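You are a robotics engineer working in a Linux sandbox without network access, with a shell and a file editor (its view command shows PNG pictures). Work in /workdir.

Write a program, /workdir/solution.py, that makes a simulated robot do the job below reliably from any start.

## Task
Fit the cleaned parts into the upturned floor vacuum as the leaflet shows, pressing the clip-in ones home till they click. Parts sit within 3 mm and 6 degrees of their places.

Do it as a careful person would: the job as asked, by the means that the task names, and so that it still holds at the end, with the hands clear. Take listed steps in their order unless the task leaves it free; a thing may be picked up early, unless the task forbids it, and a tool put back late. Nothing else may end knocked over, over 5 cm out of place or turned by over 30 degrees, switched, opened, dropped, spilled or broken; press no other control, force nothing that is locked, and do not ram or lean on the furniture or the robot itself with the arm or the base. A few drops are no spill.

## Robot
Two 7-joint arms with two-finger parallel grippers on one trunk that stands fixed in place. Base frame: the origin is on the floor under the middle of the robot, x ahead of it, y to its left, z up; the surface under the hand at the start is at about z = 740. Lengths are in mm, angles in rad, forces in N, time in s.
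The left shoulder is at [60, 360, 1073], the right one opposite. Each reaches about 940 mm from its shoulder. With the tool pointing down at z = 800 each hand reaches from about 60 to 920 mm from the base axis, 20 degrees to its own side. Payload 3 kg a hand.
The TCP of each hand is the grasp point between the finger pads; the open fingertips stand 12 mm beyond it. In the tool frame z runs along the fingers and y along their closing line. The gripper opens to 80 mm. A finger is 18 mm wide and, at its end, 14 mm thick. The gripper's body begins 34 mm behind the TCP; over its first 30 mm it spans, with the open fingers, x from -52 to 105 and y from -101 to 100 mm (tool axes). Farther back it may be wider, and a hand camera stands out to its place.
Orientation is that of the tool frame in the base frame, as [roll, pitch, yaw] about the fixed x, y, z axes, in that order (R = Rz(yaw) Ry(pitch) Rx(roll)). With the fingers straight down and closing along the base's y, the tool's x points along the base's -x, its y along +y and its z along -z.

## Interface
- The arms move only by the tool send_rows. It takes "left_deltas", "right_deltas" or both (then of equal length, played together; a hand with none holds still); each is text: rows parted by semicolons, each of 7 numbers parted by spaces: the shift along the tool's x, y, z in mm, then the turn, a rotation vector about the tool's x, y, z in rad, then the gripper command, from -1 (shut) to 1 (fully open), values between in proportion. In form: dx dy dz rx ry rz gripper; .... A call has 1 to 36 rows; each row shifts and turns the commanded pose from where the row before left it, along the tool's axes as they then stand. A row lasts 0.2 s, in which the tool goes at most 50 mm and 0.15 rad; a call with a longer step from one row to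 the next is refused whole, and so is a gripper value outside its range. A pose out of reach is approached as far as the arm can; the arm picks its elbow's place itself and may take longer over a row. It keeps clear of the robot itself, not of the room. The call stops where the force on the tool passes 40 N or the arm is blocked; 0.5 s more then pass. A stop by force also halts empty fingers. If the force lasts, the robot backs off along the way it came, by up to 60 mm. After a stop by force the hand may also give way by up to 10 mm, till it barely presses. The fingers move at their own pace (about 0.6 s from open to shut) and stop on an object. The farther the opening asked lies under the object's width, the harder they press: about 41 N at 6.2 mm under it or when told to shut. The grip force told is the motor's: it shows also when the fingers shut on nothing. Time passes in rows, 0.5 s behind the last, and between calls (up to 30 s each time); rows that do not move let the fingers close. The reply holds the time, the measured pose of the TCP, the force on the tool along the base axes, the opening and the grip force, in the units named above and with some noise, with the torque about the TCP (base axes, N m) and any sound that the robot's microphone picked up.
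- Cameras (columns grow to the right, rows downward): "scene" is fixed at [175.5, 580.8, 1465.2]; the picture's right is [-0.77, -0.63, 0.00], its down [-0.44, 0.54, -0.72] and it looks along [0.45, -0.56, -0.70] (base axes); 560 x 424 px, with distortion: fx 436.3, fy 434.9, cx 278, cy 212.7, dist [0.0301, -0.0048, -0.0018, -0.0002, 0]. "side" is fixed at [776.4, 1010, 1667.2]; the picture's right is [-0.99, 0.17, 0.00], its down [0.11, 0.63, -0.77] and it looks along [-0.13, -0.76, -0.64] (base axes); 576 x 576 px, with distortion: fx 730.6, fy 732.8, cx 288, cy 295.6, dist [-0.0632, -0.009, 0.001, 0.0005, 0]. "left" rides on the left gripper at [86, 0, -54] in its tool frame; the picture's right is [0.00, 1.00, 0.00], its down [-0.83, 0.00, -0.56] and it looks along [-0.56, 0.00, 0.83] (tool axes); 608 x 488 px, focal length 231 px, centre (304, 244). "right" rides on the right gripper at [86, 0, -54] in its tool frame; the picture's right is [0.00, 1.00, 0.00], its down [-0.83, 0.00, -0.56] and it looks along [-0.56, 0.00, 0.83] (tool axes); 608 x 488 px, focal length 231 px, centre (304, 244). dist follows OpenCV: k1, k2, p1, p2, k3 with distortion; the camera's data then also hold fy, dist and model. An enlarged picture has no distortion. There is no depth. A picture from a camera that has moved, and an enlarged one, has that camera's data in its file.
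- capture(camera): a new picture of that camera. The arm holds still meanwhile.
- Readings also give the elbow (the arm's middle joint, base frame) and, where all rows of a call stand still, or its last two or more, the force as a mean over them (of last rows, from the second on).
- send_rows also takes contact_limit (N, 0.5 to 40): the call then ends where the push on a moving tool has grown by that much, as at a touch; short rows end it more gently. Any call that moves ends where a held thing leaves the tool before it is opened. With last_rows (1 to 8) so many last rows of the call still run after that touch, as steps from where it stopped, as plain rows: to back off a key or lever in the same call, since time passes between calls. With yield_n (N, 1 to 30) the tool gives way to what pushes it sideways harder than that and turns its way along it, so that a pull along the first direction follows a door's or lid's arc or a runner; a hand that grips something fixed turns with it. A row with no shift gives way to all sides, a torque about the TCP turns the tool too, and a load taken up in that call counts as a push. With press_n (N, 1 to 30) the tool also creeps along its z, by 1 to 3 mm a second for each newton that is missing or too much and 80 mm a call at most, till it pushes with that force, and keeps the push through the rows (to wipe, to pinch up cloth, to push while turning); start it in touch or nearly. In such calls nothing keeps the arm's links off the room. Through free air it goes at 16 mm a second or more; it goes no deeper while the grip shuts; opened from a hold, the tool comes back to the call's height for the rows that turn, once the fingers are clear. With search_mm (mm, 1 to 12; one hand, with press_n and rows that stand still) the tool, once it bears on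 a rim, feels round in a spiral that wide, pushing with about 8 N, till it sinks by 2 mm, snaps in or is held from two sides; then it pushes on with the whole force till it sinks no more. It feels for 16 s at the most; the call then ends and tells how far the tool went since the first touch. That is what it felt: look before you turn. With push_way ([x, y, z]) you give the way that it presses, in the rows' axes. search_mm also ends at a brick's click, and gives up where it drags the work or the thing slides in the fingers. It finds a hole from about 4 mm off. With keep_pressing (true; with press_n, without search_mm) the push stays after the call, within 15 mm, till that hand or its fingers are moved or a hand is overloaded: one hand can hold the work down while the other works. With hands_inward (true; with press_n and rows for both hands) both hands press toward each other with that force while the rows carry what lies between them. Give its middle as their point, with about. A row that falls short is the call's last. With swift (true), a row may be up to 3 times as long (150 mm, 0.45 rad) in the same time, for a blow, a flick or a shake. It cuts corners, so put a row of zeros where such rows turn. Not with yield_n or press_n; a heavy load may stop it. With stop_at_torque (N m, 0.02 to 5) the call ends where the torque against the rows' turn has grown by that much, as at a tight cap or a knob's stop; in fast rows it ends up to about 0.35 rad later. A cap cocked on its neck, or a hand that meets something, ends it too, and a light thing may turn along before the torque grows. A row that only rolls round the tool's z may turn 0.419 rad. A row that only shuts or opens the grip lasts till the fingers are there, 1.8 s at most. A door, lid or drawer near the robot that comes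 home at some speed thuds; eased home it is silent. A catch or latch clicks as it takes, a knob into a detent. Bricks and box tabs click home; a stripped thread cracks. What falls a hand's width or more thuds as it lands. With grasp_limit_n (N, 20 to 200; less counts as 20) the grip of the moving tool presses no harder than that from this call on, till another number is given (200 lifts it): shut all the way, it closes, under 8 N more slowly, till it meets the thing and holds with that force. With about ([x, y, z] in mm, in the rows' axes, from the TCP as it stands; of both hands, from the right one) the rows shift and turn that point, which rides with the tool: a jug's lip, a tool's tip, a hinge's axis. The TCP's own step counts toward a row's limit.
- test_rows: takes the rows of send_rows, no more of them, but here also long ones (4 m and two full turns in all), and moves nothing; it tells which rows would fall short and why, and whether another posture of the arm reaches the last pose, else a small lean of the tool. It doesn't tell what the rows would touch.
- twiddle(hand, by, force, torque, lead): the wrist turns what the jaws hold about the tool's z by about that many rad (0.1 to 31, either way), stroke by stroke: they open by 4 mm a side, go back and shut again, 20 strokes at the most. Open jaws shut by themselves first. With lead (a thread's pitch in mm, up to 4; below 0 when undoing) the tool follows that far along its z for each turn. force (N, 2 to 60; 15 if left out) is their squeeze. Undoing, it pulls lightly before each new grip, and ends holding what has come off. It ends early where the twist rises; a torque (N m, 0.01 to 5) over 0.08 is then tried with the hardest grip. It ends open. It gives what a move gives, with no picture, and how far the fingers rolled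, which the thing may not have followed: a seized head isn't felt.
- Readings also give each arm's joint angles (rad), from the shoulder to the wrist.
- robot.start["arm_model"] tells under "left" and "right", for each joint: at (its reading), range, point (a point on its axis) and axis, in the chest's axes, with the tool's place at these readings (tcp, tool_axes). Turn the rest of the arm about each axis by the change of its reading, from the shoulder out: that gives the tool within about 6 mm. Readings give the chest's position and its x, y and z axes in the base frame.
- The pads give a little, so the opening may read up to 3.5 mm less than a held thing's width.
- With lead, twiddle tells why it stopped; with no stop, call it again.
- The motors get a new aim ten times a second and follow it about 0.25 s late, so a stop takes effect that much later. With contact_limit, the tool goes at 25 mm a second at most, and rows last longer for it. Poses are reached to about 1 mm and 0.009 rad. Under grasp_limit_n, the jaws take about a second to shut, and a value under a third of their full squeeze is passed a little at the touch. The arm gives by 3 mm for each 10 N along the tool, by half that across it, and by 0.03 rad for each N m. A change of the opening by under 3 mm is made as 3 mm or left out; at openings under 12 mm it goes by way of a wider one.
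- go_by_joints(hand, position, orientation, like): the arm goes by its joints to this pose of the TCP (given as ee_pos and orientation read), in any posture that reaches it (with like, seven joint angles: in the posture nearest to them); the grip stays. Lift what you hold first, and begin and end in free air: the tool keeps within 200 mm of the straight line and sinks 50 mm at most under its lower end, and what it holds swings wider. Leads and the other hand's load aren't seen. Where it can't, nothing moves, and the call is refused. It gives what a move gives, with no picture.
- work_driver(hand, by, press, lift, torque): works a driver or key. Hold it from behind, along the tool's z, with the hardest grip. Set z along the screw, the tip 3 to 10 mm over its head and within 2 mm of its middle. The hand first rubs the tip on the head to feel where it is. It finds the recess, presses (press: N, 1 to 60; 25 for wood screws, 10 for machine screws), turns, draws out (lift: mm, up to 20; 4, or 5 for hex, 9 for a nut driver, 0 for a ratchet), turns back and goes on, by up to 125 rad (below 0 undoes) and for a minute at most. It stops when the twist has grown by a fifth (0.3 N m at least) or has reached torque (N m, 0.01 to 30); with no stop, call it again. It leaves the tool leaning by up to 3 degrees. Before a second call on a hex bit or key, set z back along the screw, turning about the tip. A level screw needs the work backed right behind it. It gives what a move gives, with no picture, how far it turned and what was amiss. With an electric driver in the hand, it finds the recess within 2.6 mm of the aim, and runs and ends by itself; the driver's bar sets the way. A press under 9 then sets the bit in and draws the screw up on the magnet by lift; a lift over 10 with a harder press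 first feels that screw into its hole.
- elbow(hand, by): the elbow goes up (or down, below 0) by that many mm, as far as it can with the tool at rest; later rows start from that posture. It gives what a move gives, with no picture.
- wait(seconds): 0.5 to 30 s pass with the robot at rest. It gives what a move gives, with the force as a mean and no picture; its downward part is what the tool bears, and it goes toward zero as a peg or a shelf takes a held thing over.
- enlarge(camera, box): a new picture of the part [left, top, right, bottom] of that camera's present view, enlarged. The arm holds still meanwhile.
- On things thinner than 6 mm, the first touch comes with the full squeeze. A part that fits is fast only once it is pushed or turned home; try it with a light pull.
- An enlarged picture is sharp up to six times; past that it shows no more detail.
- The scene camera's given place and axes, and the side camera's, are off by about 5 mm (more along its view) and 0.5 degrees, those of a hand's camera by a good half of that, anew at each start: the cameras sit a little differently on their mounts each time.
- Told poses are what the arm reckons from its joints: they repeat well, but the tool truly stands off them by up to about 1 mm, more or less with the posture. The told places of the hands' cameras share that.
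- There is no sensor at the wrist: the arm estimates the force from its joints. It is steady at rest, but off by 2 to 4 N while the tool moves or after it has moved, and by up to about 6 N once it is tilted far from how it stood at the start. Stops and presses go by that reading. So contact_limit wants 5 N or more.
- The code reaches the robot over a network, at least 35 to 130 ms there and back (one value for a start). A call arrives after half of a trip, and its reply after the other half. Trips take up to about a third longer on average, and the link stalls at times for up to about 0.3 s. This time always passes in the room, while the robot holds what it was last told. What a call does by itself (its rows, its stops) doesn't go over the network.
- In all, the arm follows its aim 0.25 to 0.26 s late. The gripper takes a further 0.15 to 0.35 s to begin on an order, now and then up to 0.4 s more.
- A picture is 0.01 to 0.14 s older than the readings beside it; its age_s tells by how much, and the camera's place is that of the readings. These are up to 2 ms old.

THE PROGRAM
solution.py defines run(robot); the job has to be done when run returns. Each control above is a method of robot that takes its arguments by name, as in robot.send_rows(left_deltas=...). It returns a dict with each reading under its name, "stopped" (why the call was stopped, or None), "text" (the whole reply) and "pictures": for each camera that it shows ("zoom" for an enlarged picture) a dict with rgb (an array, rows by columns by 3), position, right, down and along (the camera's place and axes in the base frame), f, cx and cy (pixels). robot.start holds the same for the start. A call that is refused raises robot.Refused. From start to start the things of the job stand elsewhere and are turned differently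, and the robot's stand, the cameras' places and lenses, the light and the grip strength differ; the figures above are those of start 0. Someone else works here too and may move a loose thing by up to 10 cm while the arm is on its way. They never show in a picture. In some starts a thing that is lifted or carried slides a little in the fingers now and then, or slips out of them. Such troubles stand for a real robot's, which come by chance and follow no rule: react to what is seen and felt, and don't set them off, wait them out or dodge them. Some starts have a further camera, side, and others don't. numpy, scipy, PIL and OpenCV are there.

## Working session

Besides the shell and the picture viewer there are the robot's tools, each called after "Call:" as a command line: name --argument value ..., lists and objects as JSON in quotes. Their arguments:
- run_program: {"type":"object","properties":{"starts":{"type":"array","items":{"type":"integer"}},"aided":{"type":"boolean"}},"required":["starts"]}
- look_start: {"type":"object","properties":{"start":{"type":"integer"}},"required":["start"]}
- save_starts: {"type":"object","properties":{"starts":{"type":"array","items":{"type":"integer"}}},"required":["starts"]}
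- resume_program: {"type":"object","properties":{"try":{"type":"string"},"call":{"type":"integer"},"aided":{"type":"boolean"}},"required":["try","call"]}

Start 0 reads:
time_s: 0.0
left_ee_pos: [562.9, 129.5, 1088.0]
left_orientation: [3.141, 0.0, -3.14]
left_ft_force: [0.0, 0.0, 0.0]
left_ft_torque: [0.0, 0.0, 0.0]
left_finger_gap: 80.1
left_grasp_force: 0.0
left_joint angles: [0.325, 0.005, 0.106, 2.018, 0.0, 1.119, 0.431]
left_elbow: [136.1, 325.0, 1388.8]
right_ee_pos: [566.5, -317.0, 1012.0]
right_orientation: [3.14, 0.0, 3.14]
right_ft_force: [0.0, 0.0, 0.0]
right_ft_torque: [0.0, 0.0, 0.0]
right_finger_gap: 80.1
right_grasp_force: 0.1
right_joint angles: [0.058, -0.047, 0.026, 2.286, 0.003, 0.901, 0.084]
right_elbow: [128.0, -354.0, 1392.1]
chest position: [-0.0, -0.2, 1073.0]
chest axes: [[1.0, 0.0004, 0.0], [-0.0004, 1.0, 0.0], [0.0, 0.0, 1.0]]
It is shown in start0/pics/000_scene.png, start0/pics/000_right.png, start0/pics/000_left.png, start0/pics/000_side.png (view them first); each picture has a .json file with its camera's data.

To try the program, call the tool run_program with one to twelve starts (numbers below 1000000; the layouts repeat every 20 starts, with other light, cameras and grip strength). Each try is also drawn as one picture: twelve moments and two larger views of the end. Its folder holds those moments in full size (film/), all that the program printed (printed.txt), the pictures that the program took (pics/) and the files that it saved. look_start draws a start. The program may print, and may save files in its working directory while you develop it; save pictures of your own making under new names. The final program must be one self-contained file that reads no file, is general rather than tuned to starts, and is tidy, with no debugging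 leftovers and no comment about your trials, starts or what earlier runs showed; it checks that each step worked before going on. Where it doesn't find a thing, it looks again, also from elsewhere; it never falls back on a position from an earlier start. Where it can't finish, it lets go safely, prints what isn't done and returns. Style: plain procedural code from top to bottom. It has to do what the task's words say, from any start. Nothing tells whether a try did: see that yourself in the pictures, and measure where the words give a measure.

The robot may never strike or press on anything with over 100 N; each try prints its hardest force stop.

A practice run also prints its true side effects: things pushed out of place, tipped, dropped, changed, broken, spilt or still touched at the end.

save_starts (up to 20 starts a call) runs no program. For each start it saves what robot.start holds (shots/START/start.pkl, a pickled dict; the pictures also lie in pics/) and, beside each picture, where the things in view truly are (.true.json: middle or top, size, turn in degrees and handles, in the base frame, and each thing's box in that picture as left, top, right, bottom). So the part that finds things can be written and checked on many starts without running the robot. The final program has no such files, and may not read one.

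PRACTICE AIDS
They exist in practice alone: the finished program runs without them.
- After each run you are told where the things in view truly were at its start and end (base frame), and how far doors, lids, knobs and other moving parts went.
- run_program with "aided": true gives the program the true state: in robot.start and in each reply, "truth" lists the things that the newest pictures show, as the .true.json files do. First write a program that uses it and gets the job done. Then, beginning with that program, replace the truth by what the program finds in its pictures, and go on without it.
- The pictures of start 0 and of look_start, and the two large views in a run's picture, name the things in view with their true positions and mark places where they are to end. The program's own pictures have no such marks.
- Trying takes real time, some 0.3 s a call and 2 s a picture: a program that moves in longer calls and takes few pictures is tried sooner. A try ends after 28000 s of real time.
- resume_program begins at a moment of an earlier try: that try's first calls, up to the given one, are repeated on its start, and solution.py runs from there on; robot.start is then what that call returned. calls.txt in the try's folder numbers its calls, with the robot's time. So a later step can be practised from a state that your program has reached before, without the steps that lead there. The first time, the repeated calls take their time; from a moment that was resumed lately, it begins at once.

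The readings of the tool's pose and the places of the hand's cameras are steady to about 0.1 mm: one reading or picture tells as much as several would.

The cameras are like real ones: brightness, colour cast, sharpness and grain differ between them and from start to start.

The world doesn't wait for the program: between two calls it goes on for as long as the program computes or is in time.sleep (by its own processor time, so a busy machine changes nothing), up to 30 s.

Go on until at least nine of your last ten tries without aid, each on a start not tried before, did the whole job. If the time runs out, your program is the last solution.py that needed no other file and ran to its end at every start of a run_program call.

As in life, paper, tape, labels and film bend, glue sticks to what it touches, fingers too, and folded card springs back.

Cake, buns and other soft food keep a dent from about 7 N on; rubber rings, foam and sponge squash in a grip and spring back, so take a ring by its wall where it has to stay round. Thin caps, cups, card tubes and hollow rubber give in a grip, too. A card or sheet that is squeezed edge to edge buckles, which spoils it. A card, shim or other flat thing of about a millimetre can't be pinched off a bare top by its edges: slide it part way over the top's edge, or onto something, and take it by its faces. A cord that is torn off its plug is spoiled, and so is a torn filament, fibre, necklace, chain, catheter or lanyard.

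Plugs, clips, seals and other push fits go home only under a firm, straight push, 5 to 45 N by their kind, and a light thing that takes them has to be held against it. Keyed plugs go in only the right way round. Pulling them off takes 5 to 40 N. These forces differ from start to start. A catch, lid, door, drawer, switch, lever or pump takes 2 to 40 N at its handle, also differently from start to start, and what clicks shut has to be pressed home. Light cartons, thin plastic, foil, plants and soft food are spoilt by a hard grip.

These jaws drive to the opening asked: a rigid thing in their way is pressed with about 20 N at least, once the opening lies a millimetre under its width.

```bash
cd /workdir; ls -laR . | head -50; cat start0/pics/*.json; nproc; free -g; python3 -c "import numpy, scipy, cv2, PIL; print(numpy.__version__, scipy.__version__, cv2.__version__, PIL.__version__)"; pip list 2>/dev/null
```

```text
.:
total 16
drwxr-xr-x  4 agent agent 4096 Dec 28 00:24 .
drwxr-xr-x 22 root  root  4096 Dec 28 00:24 ..
drwxr-xr-x  2 agent agent 4096 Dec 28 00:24 pics
drwxr-xr-x  3 agent agent 4096 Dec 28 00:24 start0

./pics:
total 8
drwxr-xr-x 2 agent agent 4096 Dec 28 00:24 .
drwxr-xr-x 4 agent agent 4096 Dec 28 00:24 ..

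./start0:
total 12
drwxr-xr-x 3 agent agent 4096 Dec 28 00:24 .
drwxr-xr-x 4 agent agent 4096 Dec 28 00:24 ..
drwxr-xr-x 2 agent agent 4096 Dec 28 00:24 pics

./start0/pics:
total 1736
drwxr-xr-x 2 agent agent   4096 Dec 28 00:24 .
drwxr-xr-x 3 agent agent   4096 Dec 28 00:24 ..
-rw-r--r-- 1 agent agent    194 Jan  1  1970 000_left.json
-rw-r--r-- 1 agent agent 481650 Jan  1  1970 000_left.png
-rw-r--r-- 1 agent agent    194 Jan  1  1970 000_right.json
-rw-r--r-- 1 agent agent 362794 Jan  1  1970 000_right.png
-rw-r--r-- 1 agent agent    277 Jan  1  1970 000_scene.json
-rw-r--r-- 1 agent agent 359243 Jan  1  1970 000_scene.png
-rw-r--r-- 1 agent agent    274 Jan  1  1970 000_side.json
-rw-r--r-- 1 agent agent 542788 Jan  1  1970 000_side.png
{"position": [476.9, 129.1, 1142.1], "right": [-0.0012, 1.0, -0.0007], "down": [0.8274, 0.0014, 0.5617], "along": [0.5617, 0.0001, -0.8274], "f": 230.9, "cx": 304.0, "cy": 244.0, "age_s": 0.126}{"position": [481.1, -316.6, 1066.3], "right": [0.0011, 1.0, 0.0001], "down": [0.8268, -0.001, 0.5625], "along": [0.5625, -0.0006, -0.8268], "f": 230.9, "cx": 304.0, "cy": 244.0, "age_s": 0.132}{"position": [175.5, 580.8, 1465.2], "right": [-0.7748, -0.6323, 0.0], "down": [-0.4409, 0.5403, -0.7168], "along": [0.4532, -0.5553, -0.6973], "f": 436.3, "cx": 278.0, "cy": 212.7, "fy": 434.9, "dist": [0.0301, -0.0048, -0.0018, -0.0002, 0], "model": "radial", "age_s": 0.108}{"position": [776.4, 1010.0, 1667.2], "right": [-0.9862, 0.1656, 0.0], "down": [0.1059, 0.6305, -0.7689], "along": [-0.1273, -0.7583, -0.6393], "f": 730.6, "cx": 288.0, "cy": 295.6, "fy": 732.8, "dist": [-0.0632, -0.009, 0.001, 0.0005, 0], "model": "radial", "age_s": 0.114}2
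               total        used        free      shared  buff/cache   available
Mem:               3           0           3           0           0           3
Swap:              0           0           0
2.3.5 1.16.1 4.12.0 12.3.0
```

View /workdir/start0/pics/000_scene.png

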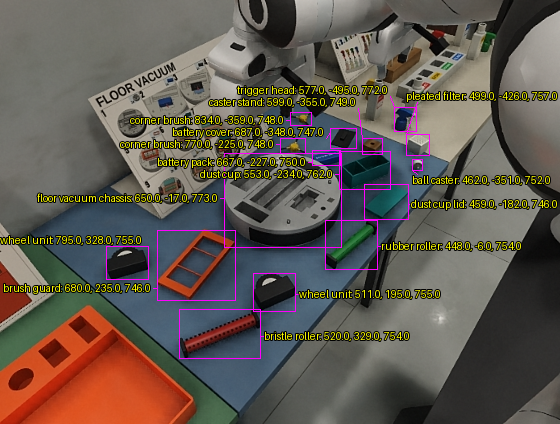

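View /workdir/start0/pics/000_right.png

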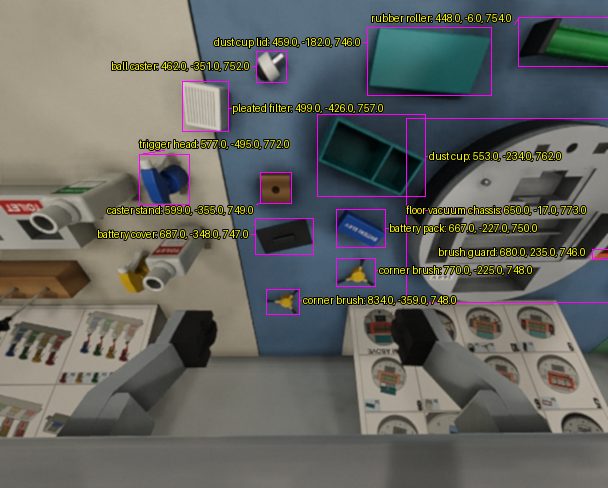

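View /workdir/start0/pics/000_left.png

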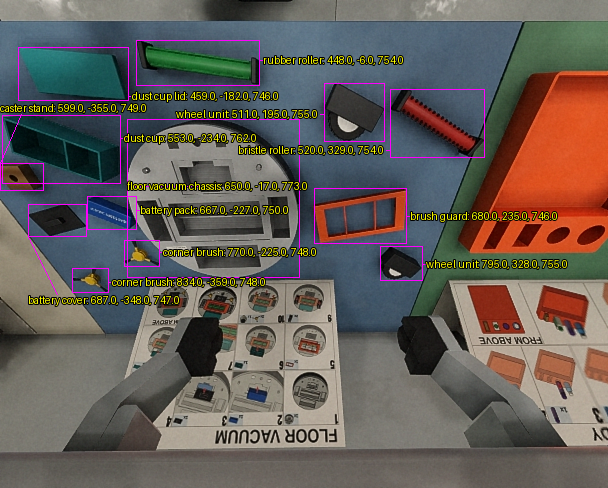

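View /workdir/start0/pics/000_side.png

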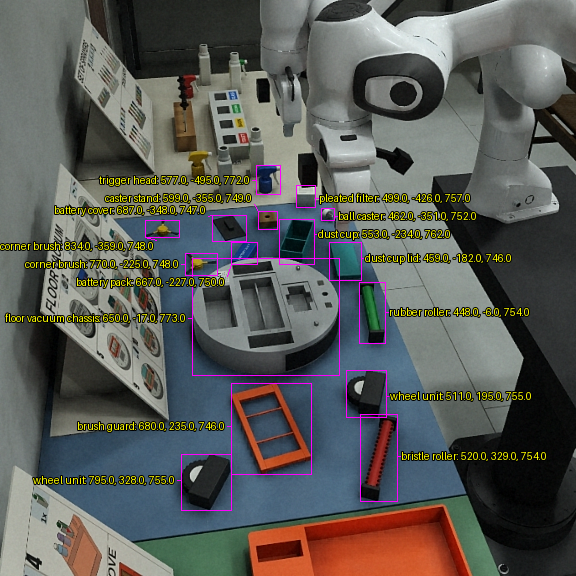

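Call:
save_starts --starts '[0,1,2,3,4,5,6,7,8,9,10,11,12,13,14,15,16,17,18,19]'

```text
shots/0: start.pkl, pics/000_scene.true.json, pics/000_right.true.json, pics/000_left.true.json, pics/000_side.true.json
shots/1: start.pkl, pics/000_scene.true.json, pics/000_right.true.json, pics/000_left.true.json, pics/000_side.true.json
shots/2: start.pkl, pics/000_scene.true.json, pics/000_right.true.json, pics/000_left.true.json, pics/000_side.true.json
shots/3: start.pkl, pics/000_scene.true.json, pics/000_right.true.json, pics/000_left.true.json, pics/000_side.true.json
shots/4: start.pkl, pics/000_scene.true.json, pics/000_right.true.json, pics/000_left.true.json, pics/000_side.true.json
shots/5: start.pkl, pics/000_scene.true.json, pics/000_right.true.json, pics/000_left.true.json, pics/000_side.true.json
shots/6: start.pkl, pics/000_scene.true.json, pics/000_right.true.json, pics/000_left.true.json, pics/000_side.true.json
shots/7: start.pkl, pics/000_scene.true.json, pics/000_right.true.json, pics/000_left.true.json, pics/000_side.true.json
shots/8: start.pkl, pics/000_scene.true.json, pics/000_right.true.json, pics/000_left.true.json, pics/000_side.true.json
shots/9: start.pkl, pics/000_scene.true.json, pics/000_right.true.json, pics/000_left.true.json, pics/000_side.true.json
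shots/10: start.pkl, pics/000_scene.true.json, pics/000_right.true.json, pics/000_left.true.json, pics/000_side.true.json
shots/11: start.pkl, pics/000_scene.true.json, pics/000_right.true.json, pics/000_left.true.json, pics/000_side.true.json
shots/12: start.pkl, pics/000_scene.true.json, pics/000_right.true.json, pics/000_left.true.json, pics/000_side.true.json
shots/13: start.pkl, pics/000_scene.true.json, pics/000_right.true.json, pics/000_left.true.json, pics/000_side.true.json
shots/14: start.pkl, pics/000_scene.true.json, pics/000_right.true.json, pics/000_left.true.json, pics/000_side.true.json
shots/15: start.pkl, pics/000_scene.true.json, pics/000_right.true.json, pics/000_left.true.json, pics/000_side.true.json
shots/16: start.pkl, pics/000_scene.true.json, pics/000_right.true.json, pics/000_left.true.json, pics/000_side.true.json
shots/17: start.pkl, pics/000_scene.true.json, pics/000_right.true.json, pics/000_left.true.json, pics/000_side.true.json
shots/18: start.pkl, pics/000_scene.true.json, pics/000_right.true.json, pics/000_left.true.json, pics/000_side.true.json
shots/19: start.pkl, pics/000_scene.true.json, pics/000_right.true.json, pics/000_left.true.json, pics/000_side.true.json
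```

```bash
cd /workdir; ls shots/0 shots/0/pics; cat shots/0/pics/000_scene.true.json; echo; python3 -c "
import pickle
s=pickle.load(open('shots/0/start.pkl','rb'))
for k,v in s.items():
    if k=='pictures':
        for c,p in v.items(): print(c,{a:(b if a!='rgb' else b.shape) for a,b in p.items()})
    else: print(k,repr(v))
"
```

```text
shots/0:
pics
start.pkl

shots/0/pics:
000_left.json
000_left.png
000_left.true.json
000_right.json
000_right.png
000_right.true.json
000_scene.json
000_scene.png
000_scene.true.json
000_side.json
000_side.png
000_side.true.json
{"time_s": 0.0, "things": [{"name": "floor vacuum chassis", "centre": [650.0, -17.0, 773.0], "size": [270.0, 270.0, 66.0], "yaw": -88.0, "tilt": 0, "foot_top_z": [740.0, 806.0], "box": [224, 153, 341, 247]}, {"name": "bristle roller", "centre": [520.0, 329.0, 754.0], "size": [146.0, 28.0, 28.0], "yaw": -116.0, "tilt": 0, "foot_top_z": [740.0, 768.0], "box": [179, 309, 260, 358]}, {"name": "rubber roller", "centre": [448.0, -6.0, 754.0], "size": [146.0, 28.0, 28.0], "yaw": -97.0, "tilt": 0, "foot_top_z": [740.0, 768.0], "box": [325, 220, 377, 269]}, {"name": "battery pack", "centre": [667.0, -227.0, 750.0], "size": [72.0, 30.0, 21.0], "yaw": -119.0, "tilt": 0, "foot_top_z": [740.0, 761.0], "box": [312, 150, 340, 165]}, {"name": "dust cup", "centre": [553.0, -234.0, 762.0], "size": [118.0, 50.0, 44.0], "yaw": 68.0, "tilt": 0, "foot_top_z": [740.0, 784.0], "box": [339, 151, 390, 189]}, {"name": "pleated filter", "centre": [499.0, -426.0, 757.0], "size": [39.0, 42.0, 35.0], "yaw": 80.0, "tilt": 0, "foot_top_z": [740.0, 775.0], "box": [406, 134, 429, 155]}, {"name": "brush guard", "centre": [680.0, 235.0, 746.0], "size": [166.0, 82.0, 12.0], "yaw": -80.0, "tilt": 0, "foot_top_z": [740.0, 752.0], "box": [157, 230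, 235, 300]}, {"name": "wheel unit", "centre": [511.0, 195.0, 755.0], "size": [30.0, 76.0, 60.0], "yaw": -24.0, "tilt": 90, "foot_top_z": [740.0, 770.0], "box": [253, 273, 295, 311]}, {"name": "wheel unit", "centre": [795.0, 328.0, 755.0], "size": [30.0, 76.0, 60.0], "yaw": -30.0, "tilt": 90, "foot_top_z": [740.0, 770.0], "box": [106, 246, 148, 279]}, {"name": "battery cover", "centre": [687.0, -348.0, 747.0], "size": [86.0, 50.0, 14.0], "yaw": -75.0, "tilt": 0, "foot_top_z": [740.0, 754.0], "box": [330, 128, 356, 148]}, {"name": "ball caster", "centre": [462.0, -351.0, 752.0], "size": [24.0, 24.0, 35.0], "yaw": -58.0, "tilt": 90, "foot_top_z": [740.0, 764.0], "box": [412, 159, 422, 170]}, {"name": "corner brush", "centre": [770.0, -225.0, 748.0], "size": [63.0, 73.0, 16.0], "yaw": -66.0, "tilt": 0, "foot_top_z": [740.0, 756.0], "box": [280, 138, 305, 153]}, {"name": "corner brush", "centre": [834.0, -359.0, 748.0], "size": [63.0, 73.0, 16.0], "yaw": -94.0, "tilt": 0, "foot_top_z": [740.0, 756.0], "box": [290, 112, 311, 125]}, {"name": "dust cup lid", "centre": [459.0, -182.0, 746.0], "size": [118.0, 50.0, 13.0], "yaw": -94.0, "tilt": 0, "foot_top_z": [740.0, 753.0], "box": [364, 184, 408, 219]}, {"name": "caster stand", "centre": [599.0, -355.0, 749.0], "size": [40.0, 40.0, 18.0], "yaw": -90.0, "tilt": 0, "foot_top_z": [740.0, 758.0], "box": [362, 138, 382, 154]}, {"name": "trigger head", "centre": [577.0, -495.0, 772.0], "size": [58.0, 32.0, 65.0], "yaw": 0.0, "tilt": 0, "foot_top_z": [740.0, 805.0], "box": [394, 107, 416, 131]}]}
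stopped None
text 'time_s: 0.0\nleft_ee_pos: [562.9, 129.5, 1088.0]\nleft_orientation: [3.141, 0.0, -3.14]\nleft_ft_force: [0.0, 0.0, 0.0]\nleft_ft_torque: [0.0, 0.0, 0.0]\nleft_finger_gap: 80.1\nleft_grasp_force: 0.0\nleft_joint angles: [0.325, 0.005, 0.106, 2.018, 0.0, 1.119, 0.431]\nleft_elbow: [136.1, 325.0, 1388.8]\nright_ee_pos: [566.5, -317.0, 1012.0]\nright_orientation: [3.14, 0.0, 3.14]\nright_ft_force: [0.0, 0.0, 0.0]\nright_ft_torque: [0.0, 0.0, 0.0]\nright_finger_gap: 80.1\nright_grasp_force: 0.1\nright_joint angles: [0.058, -0.047, 0.026, 2.286, 0.003, 0.901, 0.084]\nright_elbow: [128.0, -354.0, 1392.1]\nchest position: [-0.0, -0.2, 1073.0]\nchest axes: [[1.0, 0.0004, 0.0], [-0.0004, 1.0, 0.0], [0.0, 0.0, 1.0]]'
time_s 0.0
left_ee_pos [562.9, 129.5, 1088.0]
left_orientation [3.141, 0.0, -3.14]
left_ft_force [0.0, 0.0, 0.0]
left_ft_torque [0.0, 0.0, 0.0]
left_finger_gap 80.1
left_grasp_force 0.0
left_joint angles [0.325, 0.005, 0.106, 2.018, 0.0, 1.119, 0.431]
left_elbow [136.1, 325.0, 1388.8]
right_ee_pos [566.5, -317.0, 1012.0]
right_orientation [3.14, 0.0, 3.14]
right_ft_force [0.0, 0.0, 0.0]
right_ft_torque [0.0, 0.0, 0.0]
right_finger_gap 80.1
right_grasp_force 0.1
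right_joint angles [0.058, -0.047, 0.026, 2.286, 0.003, 0.901, 0.084]
right_elbow [128.0, -354.0, 1392.1]
chest position [-0.0, -0.2, 1073.0]
chest axes [[1.0, 0.0004, 0.0], [-0.0004, 1.0, 0.0], [0.0, 0.0, 1.0]]
scene {'position': array([ 175.5,  580.8, 1465.2]), 'right': array([-0.7748, -0.6323,  0.    ]), 'down': array([-0.4409,  0.5403, -0.7168]), 'along': array([ 0.4532, -0.5553, -0.6973]), 'f': 436.3, 'cx': 278.0, 'cy': 212.7, 'fy': 434.9, 'dist': array([ 0.0301, -0.0048, -0.0018, -0.0002,  0.    ]), 'model': 'radial', 'age_s': 0.108, 'rgb': (424, 560, 3)}
right {'position': array([ 481.1, -316.6, 1066.3]), 'right': array([1.1e-03, 1.0e+00, 1.0e-04]), 'down': array([ 0.8268, -0.001 ,  0.5625]), 'along': array([ 5.625e-01, -6.000e-04, -8.268e-01]), 'f': 230.9, 'cx': 304.0, 'cy': 244.0, 'age_s': 0.132, 'rgb': (488, 608, 3)}
left {'position': array([ 476.9,  129.1, 1142.1]), 'right': array([-1.2e-03,  1.0e+00, -7.0e-04]), 'down': array([0.8274, 0.0014, 0.5617]), 'along': array([ 5.617e-01,  1.000e-04, -8.274e-01]), 'f': 230.9, 'cx': 304.0, 'cy': 244.0, 'age_s': 0.126, 'rgb': (488, 608, 3)}
side {'position': array([ 776.4, 1010. , 1667.2]), 'right': array([-0.9862,  0.1656,  0.    ]), 'down': array([ 0.1059,  0.6305, -0.7689]), 'along': array([-0.1273, -0.7583, -0.6393]), 'f': 730.6, 'cx': 288.0, 'cy': 295.6, 'fy': 732.8, 'dist': array([-0.0632, -0.009 ,  0.001 ,  0.0005,  0.    ]), 'model': 'radial', 'age_s': 0.114, 'rgb': (576, 576, 3)}
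arm_model {'left': {'at': [0.32446, 0.00506, 0.10577, 2.0183, -0.0007, 1.11858, 0.43127], 'range': [[-2.86234, 2.86234], [-1.72788, 1.72788], [-2.86234, 2.86234], [0.10472, 3.03687], [-2.86234, 2.86234], [-0.57596, 3.12414], [-3.64774, 2.07694]], 'point': [[60.0, 360.0, 0.0], [60.0, 360.0, 0.0], [61.5, 359.5, 316.0], [136.5, 325.1, 315.6], [483.1, 165.9, 221.9], [483.1, 165.9, 221.9], [563.1, 129.2, 114.9]], 'axis': [[0.0, 0.0, -1.0], [0.3189, 0.9478, 0.0], [-0.0047, 0.0016, -1.0], [0.4171, 0.9088, -0.0005], [-0.8173, 0.3754, 0.4372], [0.4174, 0.9087, 0.0001], [0.0002, -0.0002, 1.0]], 'slides': [False, False, False, False, False, False, False], 'tcp': [563.0, 129.2, 14.9], 'tool_axes': [[-1.0, -0.0006, 0.0002], [-0.0006, 1.0, 0.0002], [-0.0002, 0.0002, -1.0]]}, 'right': {'at': [0.05707, -0.04643, 0.0267, 2.2869, 0.00279, 0.90024, 0.08325], 'range': [[-2.86234, 2.86234], [-1.72788, 1.72788], [-2.86234, 2.86234], [0.10472, 3.03687], [-2.86234, 2.86234], [-0.57596, 3.12414], [-3.64774, 2.07694]], 'point': [[60.0, -360.0, 0.0], [60.0, -360.0, 0.0], [45.4, -360.8, 315.7], [127.5, -353.9, 319.5], [478.5, -324.7, 145.8], [478.5, -324.7, 145.8], [566.3, -317.4, 38.9]], 'axis': [[0.0, 0.0, 1.0], [-0.0571, 0.9984, 0.0], [-0.0463, -0.0026, 0.9989], [-0.0836, 0.9965, -0.0012], [0.7813, 0.0648, -0.6208], [-0.0818, 0.9966, 0.001], [0.0007, 0.0011, -1.0]], 'slides': [False, False, False, False, False, False, False], 'tcp': [566.4, -317.3, -61.1], 'tool_axes': [[-1.0, 0.0014, -0.0007], [0.0014, 1.0, 0.0011], [0.0007, 0.0011, -1.0]]}}
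```

```bash
cd /workdir; mkdir -p tmp; python3 -c "
import pickle, numpy as np, cv2, json, glob
ims=[]
for i in range(20):
    s=pickle.load(open(f'shots/{i}/start.pkl','rb'))
    print(i,[k for k in ('scene','side','left','right') if k in s], s['left_ee_pos'], s['right_ee_pos'], s['left_orientation'], s['right_orientation'],s['chest position'], s['scene']['position'], s['scene']['rgb'].shape, s['left']['rgb'].shape, s['left']['f'])
    im=s['scene']['rgb']
    ims.append(cv2.resize(im,(560,424)))
for j in range(0,20,6):
    g=ims[j:j+6]
    while len(g)<6: g.append(np.zeros_like(g[0]))
    cv2.imwrite(f'tmp/m{j}.png',np.vstack([np.hstack(g[:3]),np.hstack(g[3:])])[:,:,::-1])
"
```

```text
Traceback (most recent call last):
  File "<string>", line 6, in <module>
    print(i,[k for k in ('scene','side','left','right') if k in s], s['left_ee_pos'], s['right_ee_pos'], s['left_orientation'], s['right_orientation'],s['chest position'], s['scene']['position'], s['scene']['rgb'].shape, s['left']['rgb'].shape, s['left']['f'])
                                                                                                                                                                            ~^^^^^^^^^
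KeyError: 'scene'
```

View /workdir/tmp/m0.png

```text
The path /workdir/tmp/m0.png does not exist. Please provide a valid path.
```

```bash
cd /workdir; python3 -c "
import pickle, numpy as np, cv2, json, glob
ims=[]
for i in range(20):
    s=pickle.load(open(f'shots/{i}/start.pkl','rb'))
    p=s['pictures']
    print(i,list(p), s['left_ee_pos'], s['right_ee_pos'], s['left_orientation'], s['right_orientation'],s['chest position'], p['scene']['position'], p['scene']['rgb'].shape, p['left']['rgb'].shape, p['left']['f'])
    im=p['scene']['rgb']
    ims.append(cv2.resize(im,(560,424)))
for j in range(0,20,6):
    g=ims[j:j+6]
    while len(g)<6: g.append(np.zeros_like(g[0]))
    cv2.imwrite(f'tmp/m{j}.png',np.vstack([np.hstack(g[:3]),np.hstack(g[3:])])[:,:,::-1])
"
```

```text
0 ['scene', 'right', 'left', 'side'] [562.9, 129.5, 1088.0] [566.5, -317.0, 1012.0] [3.141, 0.0, -3.14] [3.14, 0.0, 3.14] [-0.0, -0.2, 1073.0] [ 175.5  580.8 1465.2] (424, 560, 3) (488, 608, 3) 230.9
1 ['scene', 'right', 'left', 'side'] [477.6, 219.2, 1020.8] [566.9, -135.1, 1088.5] [3.142, 0.0, 3.141] [3.142, 0.0, 3.142] [0.0, -0.2, 1073.1] [  86.5 -907.  1564.3] (424, 560, 3) (488, 608, 3) 230.9
2 ['scene', 'right', 'left', 'side'] [563.6, 164.5, 1090.3] [503.4, -186.3, 1035.5] [3.142, 0.0, -3.141] [-3.142, 0.0, -3.141] [0.0, 0.1, 1073.0] [  32.3  740.7 1483.5] (424, 560, 3) (488, 608, 3) 230.9
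3 ['scene', 'right', 'left', 'side'] [580.0, 248.7, 1040.8] [491.3, -198.1, 1033.0] [-3.141, 0.0, -3.142] [3.141, 0.0, -3.141] [0.2, -0.1, 1073.1] [  69.5  706.5 1493.8] (424, 560, 3) (488, 608, 3) 230.9
4 ['scene', 'right', 'left', 'side'] [603.0, 31.0, 1083.8] [492.1, -351.3, 1060.8] [3.141, -0.002, -3.138] [-3.141, 0.0, 3.141] [-0.1, -0.1, 1073.0] [ 261.6  740.2 1430.3] (424, 560, 3) (488, 608, 3) 230.9
5 ['scene', 'right', 'left', 'side'] [449.7, 274.4, 1025.4] [546.7, -221.2, 999.3] [-3.14, 0.002, -3.142] [-3.141, 0.0, -3.142] [-0.0, 0.1, 1073.1] [ 297.1  841.9 1396.6] (424, 560, 3) (488, 608, 3) 230.9
6 ['scene', 'right', 'left', 'side'] [606.9, 249.6, 1031.5] [467.5, -255.2, 1054.1] [3.141, 0.0, 3.14] [3.138, 0.0, 3.136] [0.1, 0.1, 1072.9] [ 154.5  790.5 1417.4] (424, 560, 3) (488, 608, 3) 230.9
7 ['scene', 'right', 'left', 'side'] [407.5, 49.8, 1047.0] [475.5, -402.7, 1012.3] [3.141, 0.0, -3.142] [-3.142, 0.0, -3.142] [0.1, -0.0, 1073.0] [-5.0000e-01  9.0750e+02  1.5308e+03] (424, 560, 3) (488, 608, 3) 230.9
8 ['scene', 'right', 'left', 'side'] [479.9, 70.9, 1028.4] [532.1, -375.9, 1102.3] [3.141, 0.0, 3.141] [-3.142, 0.0, -3.142] [0.0, -0.0, 1072.9] [ -36.9 -904.8 1655.4] (424, 560, 3) (488, 608, 3) 230.9
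9 ['scene', 'right', 'left', 'side'] [487.9, 183.2, 1071.3] [588.1, -318.0, 1041.5] [3.142, 0.0, 3.142] [-3.142, 0.0, 3.141] [-0.0, -0.1, 1073.2] [  62.3 -942.3 1560.6] (424, 560, 3) (488, 608, 3) 230.9
10 ['scene', 'right', 'left', 'side'] [580.3, 153.1, 1041.5] [529.4, -337.4, 1006.7] [-3.142, 0.0, -3.141] [-3.142, 0.0, 3.141] [-0.1, 0.0, 1073.1] [  23.4 -665.5 1394.9] (424, 560, 3) (488, 608, 3) 230.9
11 ['scene', 'right', 'left', 'side'] [569.2, 234.3, 1057.2] [594.2, -306.7, 1045.0] [3.141, 0.0, -3.14] [3.141, 0.0, -3.14] [0.2, -0.1, 1072.8] [ 763.4 -965.5 2286.1] (424, 560, 3) (488, 608, 3) 230.9
12 ['scene', 'right', 'left', 'side'] [498.1, 189.1, 1001.7] [599.0, -358.3, 1100.3] [3.142, 0.001, -3.141] [3.141, 0.0, 3.142] [0.0, -0.1, 1072.8] [ 699.7  751.5 1968.8] (424, 560, 3) (488, 608, 3) 230.9
13 ['scene', 'right', 'left', 'side'] [568.1, 268.7, 1063.2] [645.0, -218.5, 1060.9] [3.141, 0.0, -3.14] [3.141, 0.0, -3.14] [-0.1, 0.1, 1072.9] [  51.5  662.1 1459.6] (424, 560, 3) (488, 608, 3) 230.9
14 ['scene', 'right', 'left', 'side'] [406.5, 58.8, 1053.1] [510.6, -333.6, 1104.4] [-3.141, 0.0, -3.141] [-3.141, -0.002, -3.14] [0.0, -0.1, 1072.9] [ 699.8  908.  1840.7] (424, 560, 3) (488, 608, 3) 230.9
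15 ['scene', 'right', 'left', 'side'] [539.6, 91.5, 1031.4] [410.4, -344.9, 1088.9] [3.142, 0.0, 3.142] [-3.142, 0.0, 3.141] [-0.2, 0.1, 1073.1] [ 624.1 -680.4 1621.7] (424, 560, 3) (488, 608, 3) 230.9
16 ['scene', 'right', 'left', 'side'] [513.6, 140.2, 1041.5] [474.1, -271.5, 1100.5] [3.142, 0.0, -3.142] [3.141, 0.0, 3.141] [-0.0, -0.0, 1072.9] [ 877.9 -467.9 1698.7] (424, 560, 3) (488, 608, 3) 230.9
17 ['scene', 'right', 'left', 'side'] [643.0, 222.3, 1060.3] [493.8, -335.5, 1033.3] [3.141, 0.0, 3.141] [-3.141, 0.0, -3.141] [0.2, 0.2, 1073.3] [ 176.1  705.3 1398. ] (424, 560, 3) (488, 608, 3) 230.9
18 ['scene', 'right', 'left', 'side'] [590.7, 226.7, 1018.4] [490.2, -213.4, 1065.0] [-3.138, 0.002, -3.138] [-3.142, 0.0, 3.141] [-0.1, -0.2, 1073.0] [  89.3 1050.3 1542.6] (424, 560, 3) (488, 608, 3) 230.9
19 ['scene', 'right', 'left', 'side'] [484.5, 221.4, 1039.4] [645.3, -182.7, 1074.7] [3.141, -0.002, -3.14] [3.142, 0.0, -3.14] [0.1, -0.0, 1073.0] [ 396.7 1053.8 1902.4] (424, 560, 3) (488, 608, 3) 230.9
```

View /workdir/tmp/m0.png

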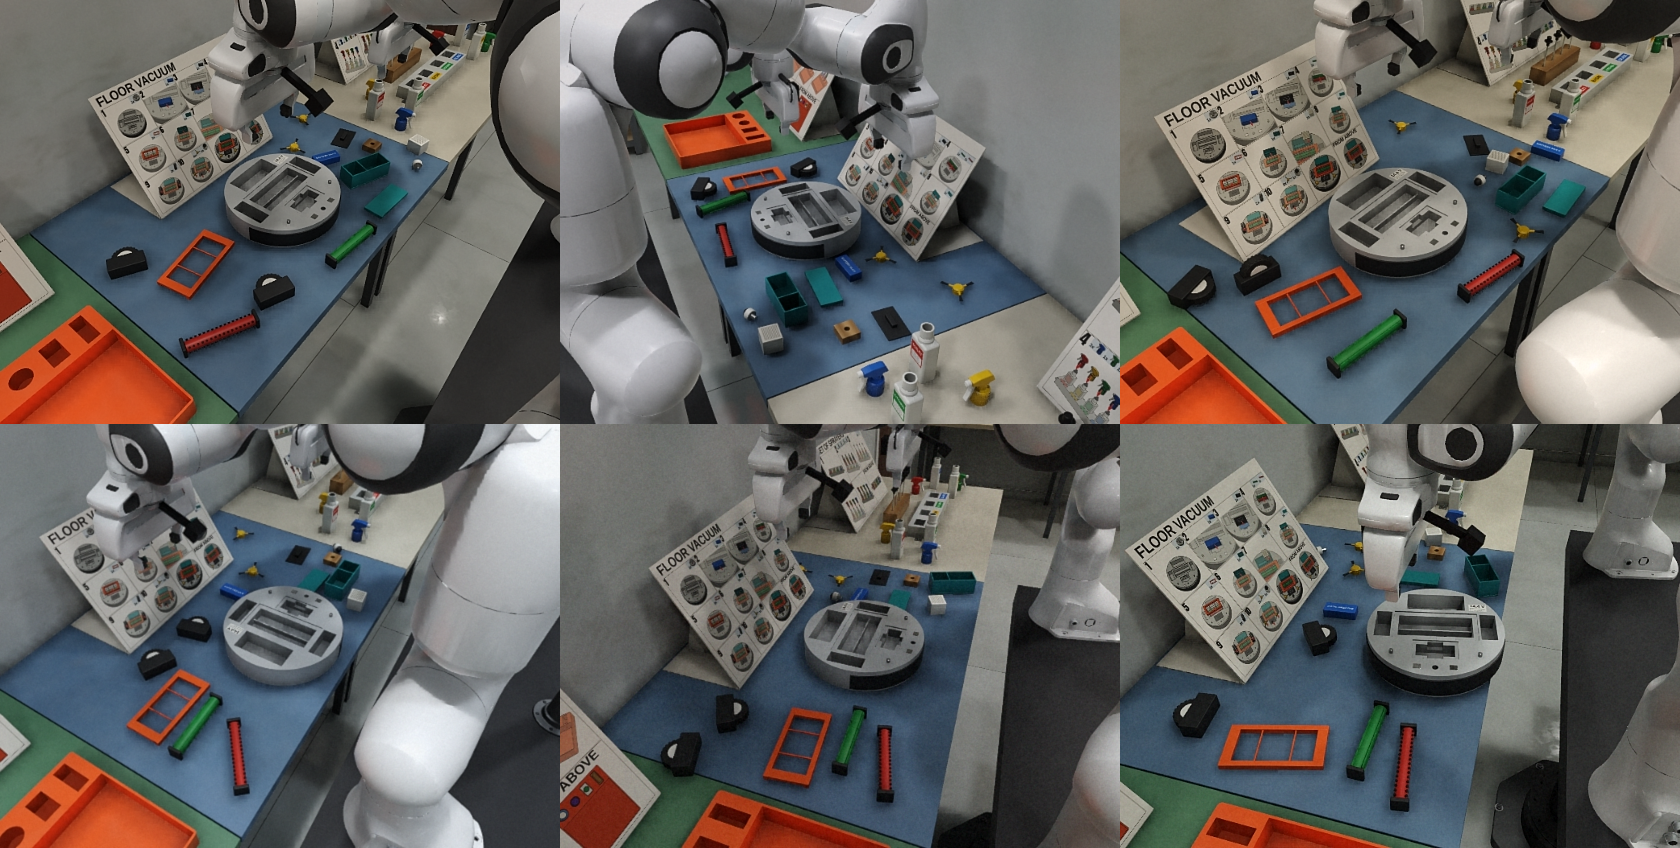

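```bash
cd /workdir; cat > tmp/truth.py <<'E'
import json,glob
def truth(i):
    out=[]
    for f in sorted(glob.glob(f'/workdir/shots/{i}/pics/*.true.json')):
        for t in json.load(open(f))['things']:
            if not any(o['name']==t['name'] and o['centre']==t['centre'] for o in out): out.append(t)
    return out
if __name__=='__main__':
    import collections
    d=collections.defaultdict(list)
    for i in range(20):
        for t in truth(i):
            d[t['name']].append((i,t))
    for n in d:
        print(n, set(tuple(t['size']) for i,t in d[n]), set(k for i,t in d[n] for k in t))
        print('   ', ' '.join(f"{i}:({t['centre'][0]:.0f},{t['centre'][1]:.0f},{t['centre'][2]:.0f},y{t['yaw']:.0f},t{t['tilt']})" for i,t in d[n]))
E
python3 tmp/truth.py
```

```text
floor vacuum chassis {(270.0, 270.0, 66.0)} {'yaw', 'name', 'foot_top_z', 'size', 'centre', 'tilt', 'box'}
    0:(650,-17,773,y-88,t0) 1:(522,166,773,y-91,t0) 2:(555,117,773,y-89,t0) 3:(416,87,773,y0,t0) 4:(489,-60,773,y-90,t0) 5:(426,106,773,y-168,t0) 6:(592,93,773,y-91,t0) 7:(470,-69,773,y178,t0) 8:(567,-52,773,y-95,t0) 9:(502,86,773,y-87,t0) 10:(489,-10,773,y-90,t0) 11:(477,59,773,y89,t0) 12:(489,40,773,y-90,t0) 13:(539,90,773,y-90,t0) 14:(511,19,773,y-88,t0) 15:(477,-51,773,y-91,t0) 16:(535,63,773,y-8,t0) 17:(687,24,773,y-88,t0) 18:(589,140,773,y-90,t0) 19:(585,142,773,y-86,t0)
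bristle roller {(146.0, 28.0, 28.0)} {'yaw', 'name', 'foot_top_z', 'size', 'centre', 'tilt', 'box'}
    0:(520,329,754,y-116,t0) 1:(315,171,754,y-97,t0) 2:(337,111,754,y-101,t0) 3:(339,393,754,y130,t0) 4:(359,236,754,y105,t0) 5:(411,400,754,y-81,t0) 6:(408,358,754,y80,t0) 7:(451,203,754,y-77,t0) 8:(410,229,754,y-63,t0) 9:(355,443,754,y-27,t0) 10:(338,341,754,y-37,t0) 11:(313,331,754,y75,t0) 12:(309,17,754,y-100,t0) 13:(366,241,754,y-89,t0) 14:(382,268,754,y-125,t0) 15:(294,26,754,y-83,t0) 16:(442,309,754,y89,t0) 17:(499,265,754,y81,t0) 18:(407,374,754,y-94,t0) 19:(422,395,754,y-90,t0)
rubber roller {(146.0, 28.0, 28.0)} {'yaw', 'name', 'foot_top_z', 'size', 'centre', 'tilt', 'box'}
    0:(448,-6,754,y-97,t0) 1:(362,347,754,y-169,t0) 2:(407,364,754,y-97,t0) 3:(444,379,754,y-87,t0) 4:(432,207,754,y-87,t0) 5:(479,367,754,y-90,t0) 6:(481,346,754,y-88,t0) 7:(365,231,754,y89,t0) 8:(497,185,754,y-93,t0) 9:(299,150,754,y81,t0) 10:(444,238,754,y-95,t0) 11:(287,107,754,y88,t0) 12:(525,275,754,y-33,t0) 13:(463,401,754,y-92,t0) 14:(676,289,754,y177,t0) 15:(441,244,754,y-95,t0) 16:(532,314,754,y-77,t0) 17:(568,272,754,y95,t0) 18:(494,391,754,y-103,t0) 19:(487,433,754,y-75,t0)
battery pack {(72.0, 30.0, 21.0)} {'yaw', 'name', 'foot_top_z', 'size', 'centre', 'tilt', 'box'}
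    0:(667,-227,750,y-119,t0) 1:(539,-31,750,y-87,t0) 2:(459,-319,751,y-173,t0) 3:(607,7,750,y-1,t0) 4:(564,-265,750,y-93,t0) 5:(651,48,750,y6,t0) 6:(570,-136,750,y-78,t0) 7:(569,-327,750,y-141,t0) 8:(571,-287,750,y-91,t0) 9:(618,-102,750,y-172,t0) 10:(661,-89,750,y84,t0) 11:(286,-178,750,y60,t0) 12:(536,-152,750,y-94,t0) 13:(787,-245,750,y14,t0) 14:(342,-284,750,y-154,t0) 15:(521,-282,750,y-86,t0) 16:(682,-167,750,y-158,t0) 17:(674,-374,751,y0,t0) 18:(627,-274,751,y131,t0) 19:(373,46,750,y19,t0)
dust cup {(118.0, 50.0, 44.0)} {'yaw', 'name', 'foot_top_z', 'size', 'centre', 'tilt', 'box'}
    0:(553,-234,762,y68,t0) 1:(371,-77,762,y-91,t0) 2:(424,-135,762,y-90,t0) 3:(380,-169,762,y-90,t0) 4:(339,-408,762,y20,t0) 5:(370,-161,762,y-65,t0) 6:(390,-141,762,y-166,t0) 7:(424,-285,762,y-90,t0) 8:(432,-287,762,y-84,t0) 9:(374,-135,762,y-90,t0) 10:(364,-235,762,y-71,t0) 11:(370,-203,762,y-93,t0) 12:(343,-187,762,y-126,t0) 13:(416,-124,762,y-75,t0) 14:(308,-100,762,y-101,t0) 15:(348,-434,762,y-105,t0) 16:(469,-176,762,y-89,t0) 17:(476,-172,762,y-125,t0) 18:(408,-38,762,y-88,t0) 19:(425,-96,762,y-81,t0)
pleated filter {(39.0, 42.0, 35.0)} {'yaw', 'name', 'foot_top_z', 'size', 'centre', 'tilt', 'box'}
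    0:(499,-426,757,y80,t0) 1:(305,-166,757,y174,t0) 2:(520,-193,757,y104,t0) 3:(318,-118,757,y6,t0) 4:(360,-288,757,y-157,t0) 5:(523,-323,757,y112,t0) 6:(379,-34,757,y-12,t0) 7:(353,-289,757,y-68,t0) 8:(403,-398,757,y42,t0) 9:(299,-231,757,y-18,t0) 10:(307,-118,757,y130,t0) 11:(346,-327,757,y-121,t0) 12:(460,-377,757,y175,t0) 13:(392,-260,757,y-34,t0) 14:(475,-429,757,y-57,t0) 15:(344,-259,757,y-68,t0) 16:(400,-294,757,y90,t0) 17:(479,-362,757,y-138,t0) 18:(528,-138,757,y-27,t0) 19:(379,-228,757,y2,t0)
brush guard {(166.0, 82.0, 12.0)} {'yaw', 'name', 'foot_top_z', 'size', 'centre', 'tilt', 'box'}
    0:(680,235,746,y-80,t0) 1:(478,440,746,y178,t0) 2:(550,362,746,y-108,t0) 3:(524,365,746,y-90,t0) 4:(518,246,746,y-84,t0) 5:(624,418,746,y15,t0) 6:(603,402,746,y-96,t0) 7:(558,245,746,y82,t0) 8:(573,243,746,y-89,t0) 9:(506,345,746,y-83,t0) 10:(538,261,746,y-83,t0) 11:(519,343,746,y-84,t0) 12:(494,424,746,y-175,t0) 13:(580,420,746,y-93,t0) 14:(523,270,746,y-98,t0) 15:(550,247,746,y-77,t0) 16:(632,336,746,y-91,t0) 17:(695,291,746,y-78,t0) 18:(623,385,746,y-95,t0) 19:(658,475,746,y-6,t0)
wheel unit {(30.0, 76.0, 60.0)} {'yaw', 'name', 'foot_top_z', 'size', 'centre', 'tilt', 'box'}
    0:(511,195,755,y-24,t90) 0:(795,328,755,y-30,t90) 1:(632,422,755,y-67,t90) 1:(337,438,755,y-30,t90) 2:(655,387,770,y-10,t0) 2:(711,476,755,y-122,t90) 3:(612,161,755,y-78,t90) 3:(625,293,755,y-25,t90) 4:(671,221,755,y-148,t90) 4:(709,343,755,y-20,t90) 5:(655,145,755,y-141,t90) 5:(789,399,755,y7,t90) 6:(732,429,755,y159,t90) 6:(668,246,755,y-172,t90) 7:(818,216,755,y-92,t90) 7:(678,123,755,y153,t90) 8:(673,234,755,y-13,t90) 8:(814,207,755,y3,t90) 9:(689,420,755,y-10,t90) 9:(621,296,755,y149,t90) 10:(681,357,755,y110,t90) 10:(649,228,755,y-173,t90) 11:(407,375,755,y23,t90) 11:(661,355,755,y-153,t90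) 12:(351,293,755,y-37,t90) 12:(669,314,755,y154,t90) 13:(384,379,755,y-71,t90) 13:(599,264,755,y-61,t90) 14:(730,373,755,y45,t90) 14:(629,220,755,y88,t90) 15:(655,126,755,y0,t90) 15:(348,173,755,y53,t90) 16:(713,321,770,y-8,t0) 16:(878,300,755,y-43,t90) 17:(820,342,755,y57,t90) 17:(705,446,755,y-71,t90) 18:(737,457,755,y103,t90) 18:(760,156,755,y-2,t90) 19:(608,361,755,y-65,t90) 19:(350,335,755,y-86,t90)
battery cover {(86.0, 50.0, 14.0)} {'yaw', 'name', 'foot_top_z', 'size', 'centre', 'tilt', 'box'}
    0:(687,-348,747,y-75,t0) 1:(543,-215,747,y-95,t0) 2:(608,-242,747,y-43,t0) 3:(548,-236,747,y-81,t0) 4:(543,-404,747,y-85,t0) 5:(615,-268,747,y-93,t0) 6:(602,-257,747,y4,t0) 7:(624,-436,747,y81,t0) 8:(600,-400,747,y-90,t0) 9:(543,-261,747,y-83,t0) 10:(567,-301,747,y-93,t0) 11:(549,-285,747,y-110,t0) 12:(531,-295,747,y-87,t0) 13:(597,-145,747,y-95,t0) 14:(529,-335,747,y-90,t0) 15:(518,-403,747,y-98,t0) 16:(611,-313,747,y89,t0) 17:(721,-306,747,y-1,t0) 18:(630,-167,747,y5,t0) 19:(578,-228,747,y-73,t0)
ball caster {(24.0, 24.0, 35.0)} {'yaw', 'name', 'foot_top_z', 'size', 'centre', 'tilt', 'box'}
    0:(462,-351,752,y-58,t90) 1:(292,-81,752,y113,t90) 2:(515,-117,752,y88,t90) 3:(460,-311,752,y145,t90) 4:(623,-248,752,y-5,t90) 5:(794,-179,752,y42,t90) 6:(368,-272,752,y170,t90) 7:(649,-285,752,y-79,t90) 8:(346,-265,752,y23,t90) 9:(538,-138,752,y106,t90) 10:(342,-389,752,y33,t90) 11:(681,-342,752,y2,t90) 12:(359,-310,752,y29,t90) 13:(335,-165,752,y20,t90) 14:(536,-407,752,y107,t90) 15:(299,-182,752,y56,t90) 16:(718,-262,752,y-165,t90) 17:(486,-41,752,y144,t90) 18:(479,-44,752,y-175,t90) 19:(336,-149,752,y-101,t90)
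corner brush {(63.0, 73.0, 16.0)} {'yaw', 'name', 'foot_top_z', 'size', 'centre', 'tilt', 'box'}
    0:(770,-225,748,y-66,t0) 0:(834,-359,748,y-94,t0) 1:(632,-33,748,y-62,t0) 1:(719,-188,748,y123,t0) 2:(356,-27,748,y96,t0) 2:(792,-187,748,y-119,t0) 3:(619,-104,748,y-70,t0) 3:(740,-239,748,y-150,t0) 4:(643,-334,748,y103,t0) 4:(779,-366,748,y-68,t0) 5:(668,-124,748,y-178,t0) 5:(714,-236,748,y3,t0) 6:(660,-145,748,y-68,t0) 6:(819,-254,748,y-92,t0) 7:(677,-200,748,y-10,t0) 7:(744,-398,748,y-15,t0) 8:(671,-279,748,y-82,t0) 8:(694,-431,748,y-69,t0) 9:(279,-56,748,y-151,t0) 9:(732,-206,748,y-162,t0) 10:(571,-200,748,y5,t0) 10:(658,-316,748,y-106,t0) 11:(609,-164,748,y-62,t0) 11:(687,-274,748,y-3,t0) 12:(618,-172,748,y-60,t0) 12:(657,-303,748,y-45,t0) 13:(681,-154,748,y-167,t0) 13:(632,-277,748,y36,t0) 14:(625,-210,748,y-140,t0) 14:(710,-336,748,y94,t0) 15:(620,-251,748,y-65,t0) 15:(766,-367,748,y-17,t0) 16:(379,-213,748,y112,t0) 16:(794,-345,748,y-25,t0) 17:(678,-187,748,y103,t0) 17:(892,-268,748,y-26,t0) 18:(715,-73,748,y-79,t0) 18:(861,-170,748,y138,t0) 19:(796,-138,748,y-119,t0) 19:(772,-259,748,y117,t0)
dust cup lid {(118.0, 50.0, 13.0)} {'yaw', 'name', 'foot_top_z', 'size', 'centre', 'tilt', 'box'}
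    0:(459,-182,746,y-94,t0) 1:(463,-62,746,y-96,t0) 2:(345,-186,746,y95,t0) 3:(452,-131,746,y-92,t0) 4:(459,-279,746,y-88,t0) 5:(525,-128,746,y5,t0) 6:(501,-129,746,y-85,t0) 7:(369,-420,746,y-42,t0) 8:(512,-292,746,y-88,t0) 9:(454,-140,746,y-90,t0) 10:(455,-234,746,y-87,t0) 11:(499,-153,746,y-91,t0) 12:(451,-189,746,y-99,t0) 13:(507,-149,746,y-85,t0) 14:(453,-201,746,y-104,t0) 15:(429,-276,746,y-95,t0) 16:(595,-169,746,y-83,t0) 17:(585,-195,746,y-87,t0) 18:(447,-218,746,y97,t0) 19:(574,-95,746,y-80,t0)
caster stand {(40.0, 40.0, 18.0)} {'yaw', 'name', 'foot_top_z', 'size', 'centre', 'tilt', 'box'}
    0:(599,-355,749,y-90,t0) 1:(449,-205,749,y-90,t0) 2:(499,-255,749,y-90,t0) 3:(449,-255,749,y-90,t0) 4:(449,-405,749,y-90,t0) 5:(499,-255,749,y-90,t0) 6:(499,-255,749,y-90,t0) 7:(499,-405,749,y-90,t0) 8:(499,-405,749,y-90,t0) 10:(449,-355,749,y-90,t0) 11:(449,-305,749,y-90,t0) 13:(499,-255,749,y-90,t0) 14:(449,-355,749,y-90,t0) 15:(449,-405,749,y-90,t0) 16:(549,-305,749,y-90,t0) 17:(599,-305,749,y-90,t0) 18:(549,-205,749,y-90,t0) 19:(499,-205,749,y-90,t0)
trigger head {(58.0, 32.0, 65.0)} {'yaw', 'name', 'foot_top_z', 'size', 'centre', 'tilt'}
    0:(577,-495,772,y0,t0) 2:(477,-395,772,y0,t0) 6:(477,-395,772,y0,t0) 7:(477,-545,772,y0,t0) 9:(582,-490,772,y0,t0) 12:(582,-540,772,y0,t0) 16:(527,-445,772,y0,t0) 17:(577,-445,772,y0,t0) 18:(527,-345,772,y0,t0)
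red label bottle {(46.0, 32.0, 120.0)} {'yaw', 'name', 'foot_top_z', 'size', 'centre', 'tilt', 'box'}
    1:(529,-350,800,y-90,t0) 3:(529,-400,800,y-90,t0) 5:(579,-400,800,y-90,t0) 8:(579,-550,800,y-90,t0) 9:(529,-400,800,y-90,t0) 10:(529,-500,800,y-90,t0) 11:(529,-450,800,y-90,t0) 12:(529,-450,800,y-90,t0) 13:(579,-400,800,y-90,t0) 14:(529,-500,800,y-90,t0) 19:(579,-350,800,y-90,t0)
leaflet {(420.0, 193.0, 265.0)} {'yaw', 'name', 'foot_top_z', 'size', 'centre', 'tilt', 'box'}
    4:(793,-60,873,y-90,t0) 15:(797,-77,873,y-90,t0)
```

Call:
look_start --start 3

```text
time_s: 0.0
left_ee_pos: [580.0, 248.7, 1040.8]
left_orientation: [-3.141, 0.0, -3.142]
left_ft_force: [0.0, 0.0, 0.0]
left_ft_torque: [0.0, 0.0, 0.0]
left_finger_gap: 80.0
left_grasp_force: 0.0
left_joint angles: [0.099, -0.016, 0.11, 2.169, 0.002, 0.988, 0.209]
left_elbow: [136.1, 343.1, 1389.9]
right_ee_pos: [491.3, -198.1, 1033.0]
right_orientation: [3.141, 0.0, -3.141]
right_ft_force: [0.0, 0.0, 0.0]
right_ft_torque: [0.0, 0.0, 0.0]
right_finger_gap: 80.0
right_grasp_force: 0.1
right_joint angles: [0.237, -0.215, 0.119, 2.412, 0.031, 0.942, 0.335]
right_elbow: [70.0, -347.0, 1399.0]
chest position: [0.2, -0.1, 1073.1]
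chest axes: [[1.0, 0.0, 0.0], [0.0, 1.0, 0.0], [0.0, 0.0, 1.0]]
pictures: runs/002_start3/pics/000_scene.png, runs/002_start3/pics/000_right.png, runs/002_start3/pics/000_left.png, runs/002_start3/pics/000_side.png
```

View /workdir/runs/002_start3/pics/000_side.png

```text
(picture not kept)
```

```bash
cd /workdir; ls runs; cat > solution.py <<'E'
import numpy as np, cv2, pickle
from scipy.spatial.transform import Rotation as Rot

def pose(r, h):
    return np.array(r[h+'_ee_pos']), Rot.from_euler('xyz', r[h+'_orientation']).as_matrix()

def goto(robot, r, h, p, R, g=1):
    p0, R0 = pose(r, h)
    rv = Rot.from_matrix(R0.T @ R).as_rotvec()
    n = int(max(np.linalg.norm(p-p0)/45, np.linalg.norm(rv)/0.14))+1
    rows=[]
    for i in range(n):
        Ri = R0 @ Rot.from_rotvec(rv*i/n).as_matrix()
        d = Ri.T @ (p-p0)/n
        rows.append(' '.join(f'{v:.4f}' for v in [*d,*(rv/n),g]))
    return robot.send_rows(**{h+'_deltas':';'.join(rows)})

DOWN=np.diag([-1.,1,-1])
def run(robot):
    r = robot.start
    print(r['truth'])
    r = goto(robot, r, 'right', np.array([500,-450,1100.]), DOWN)
    R = Rot.from_euler('y', -0.3).as_matrix() @ DOWN
    r = goto(robot, r, 'left', np.array([700,-20,1100.]), R)
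    print(r['text'], r.keys(), r['pictures'].keys())
    c = robot.capture(camera='left')
    print(c['text'], c.keys())
    for b in ([150,100,450,340],):
        z=robot.enlarge(camera='left', box=b)
        print(z['text'], {k:(v if k!='rgb' else v.shape) for k,v in z['pictures']['zoom'].items()})
E
```

```text
002_start3
```

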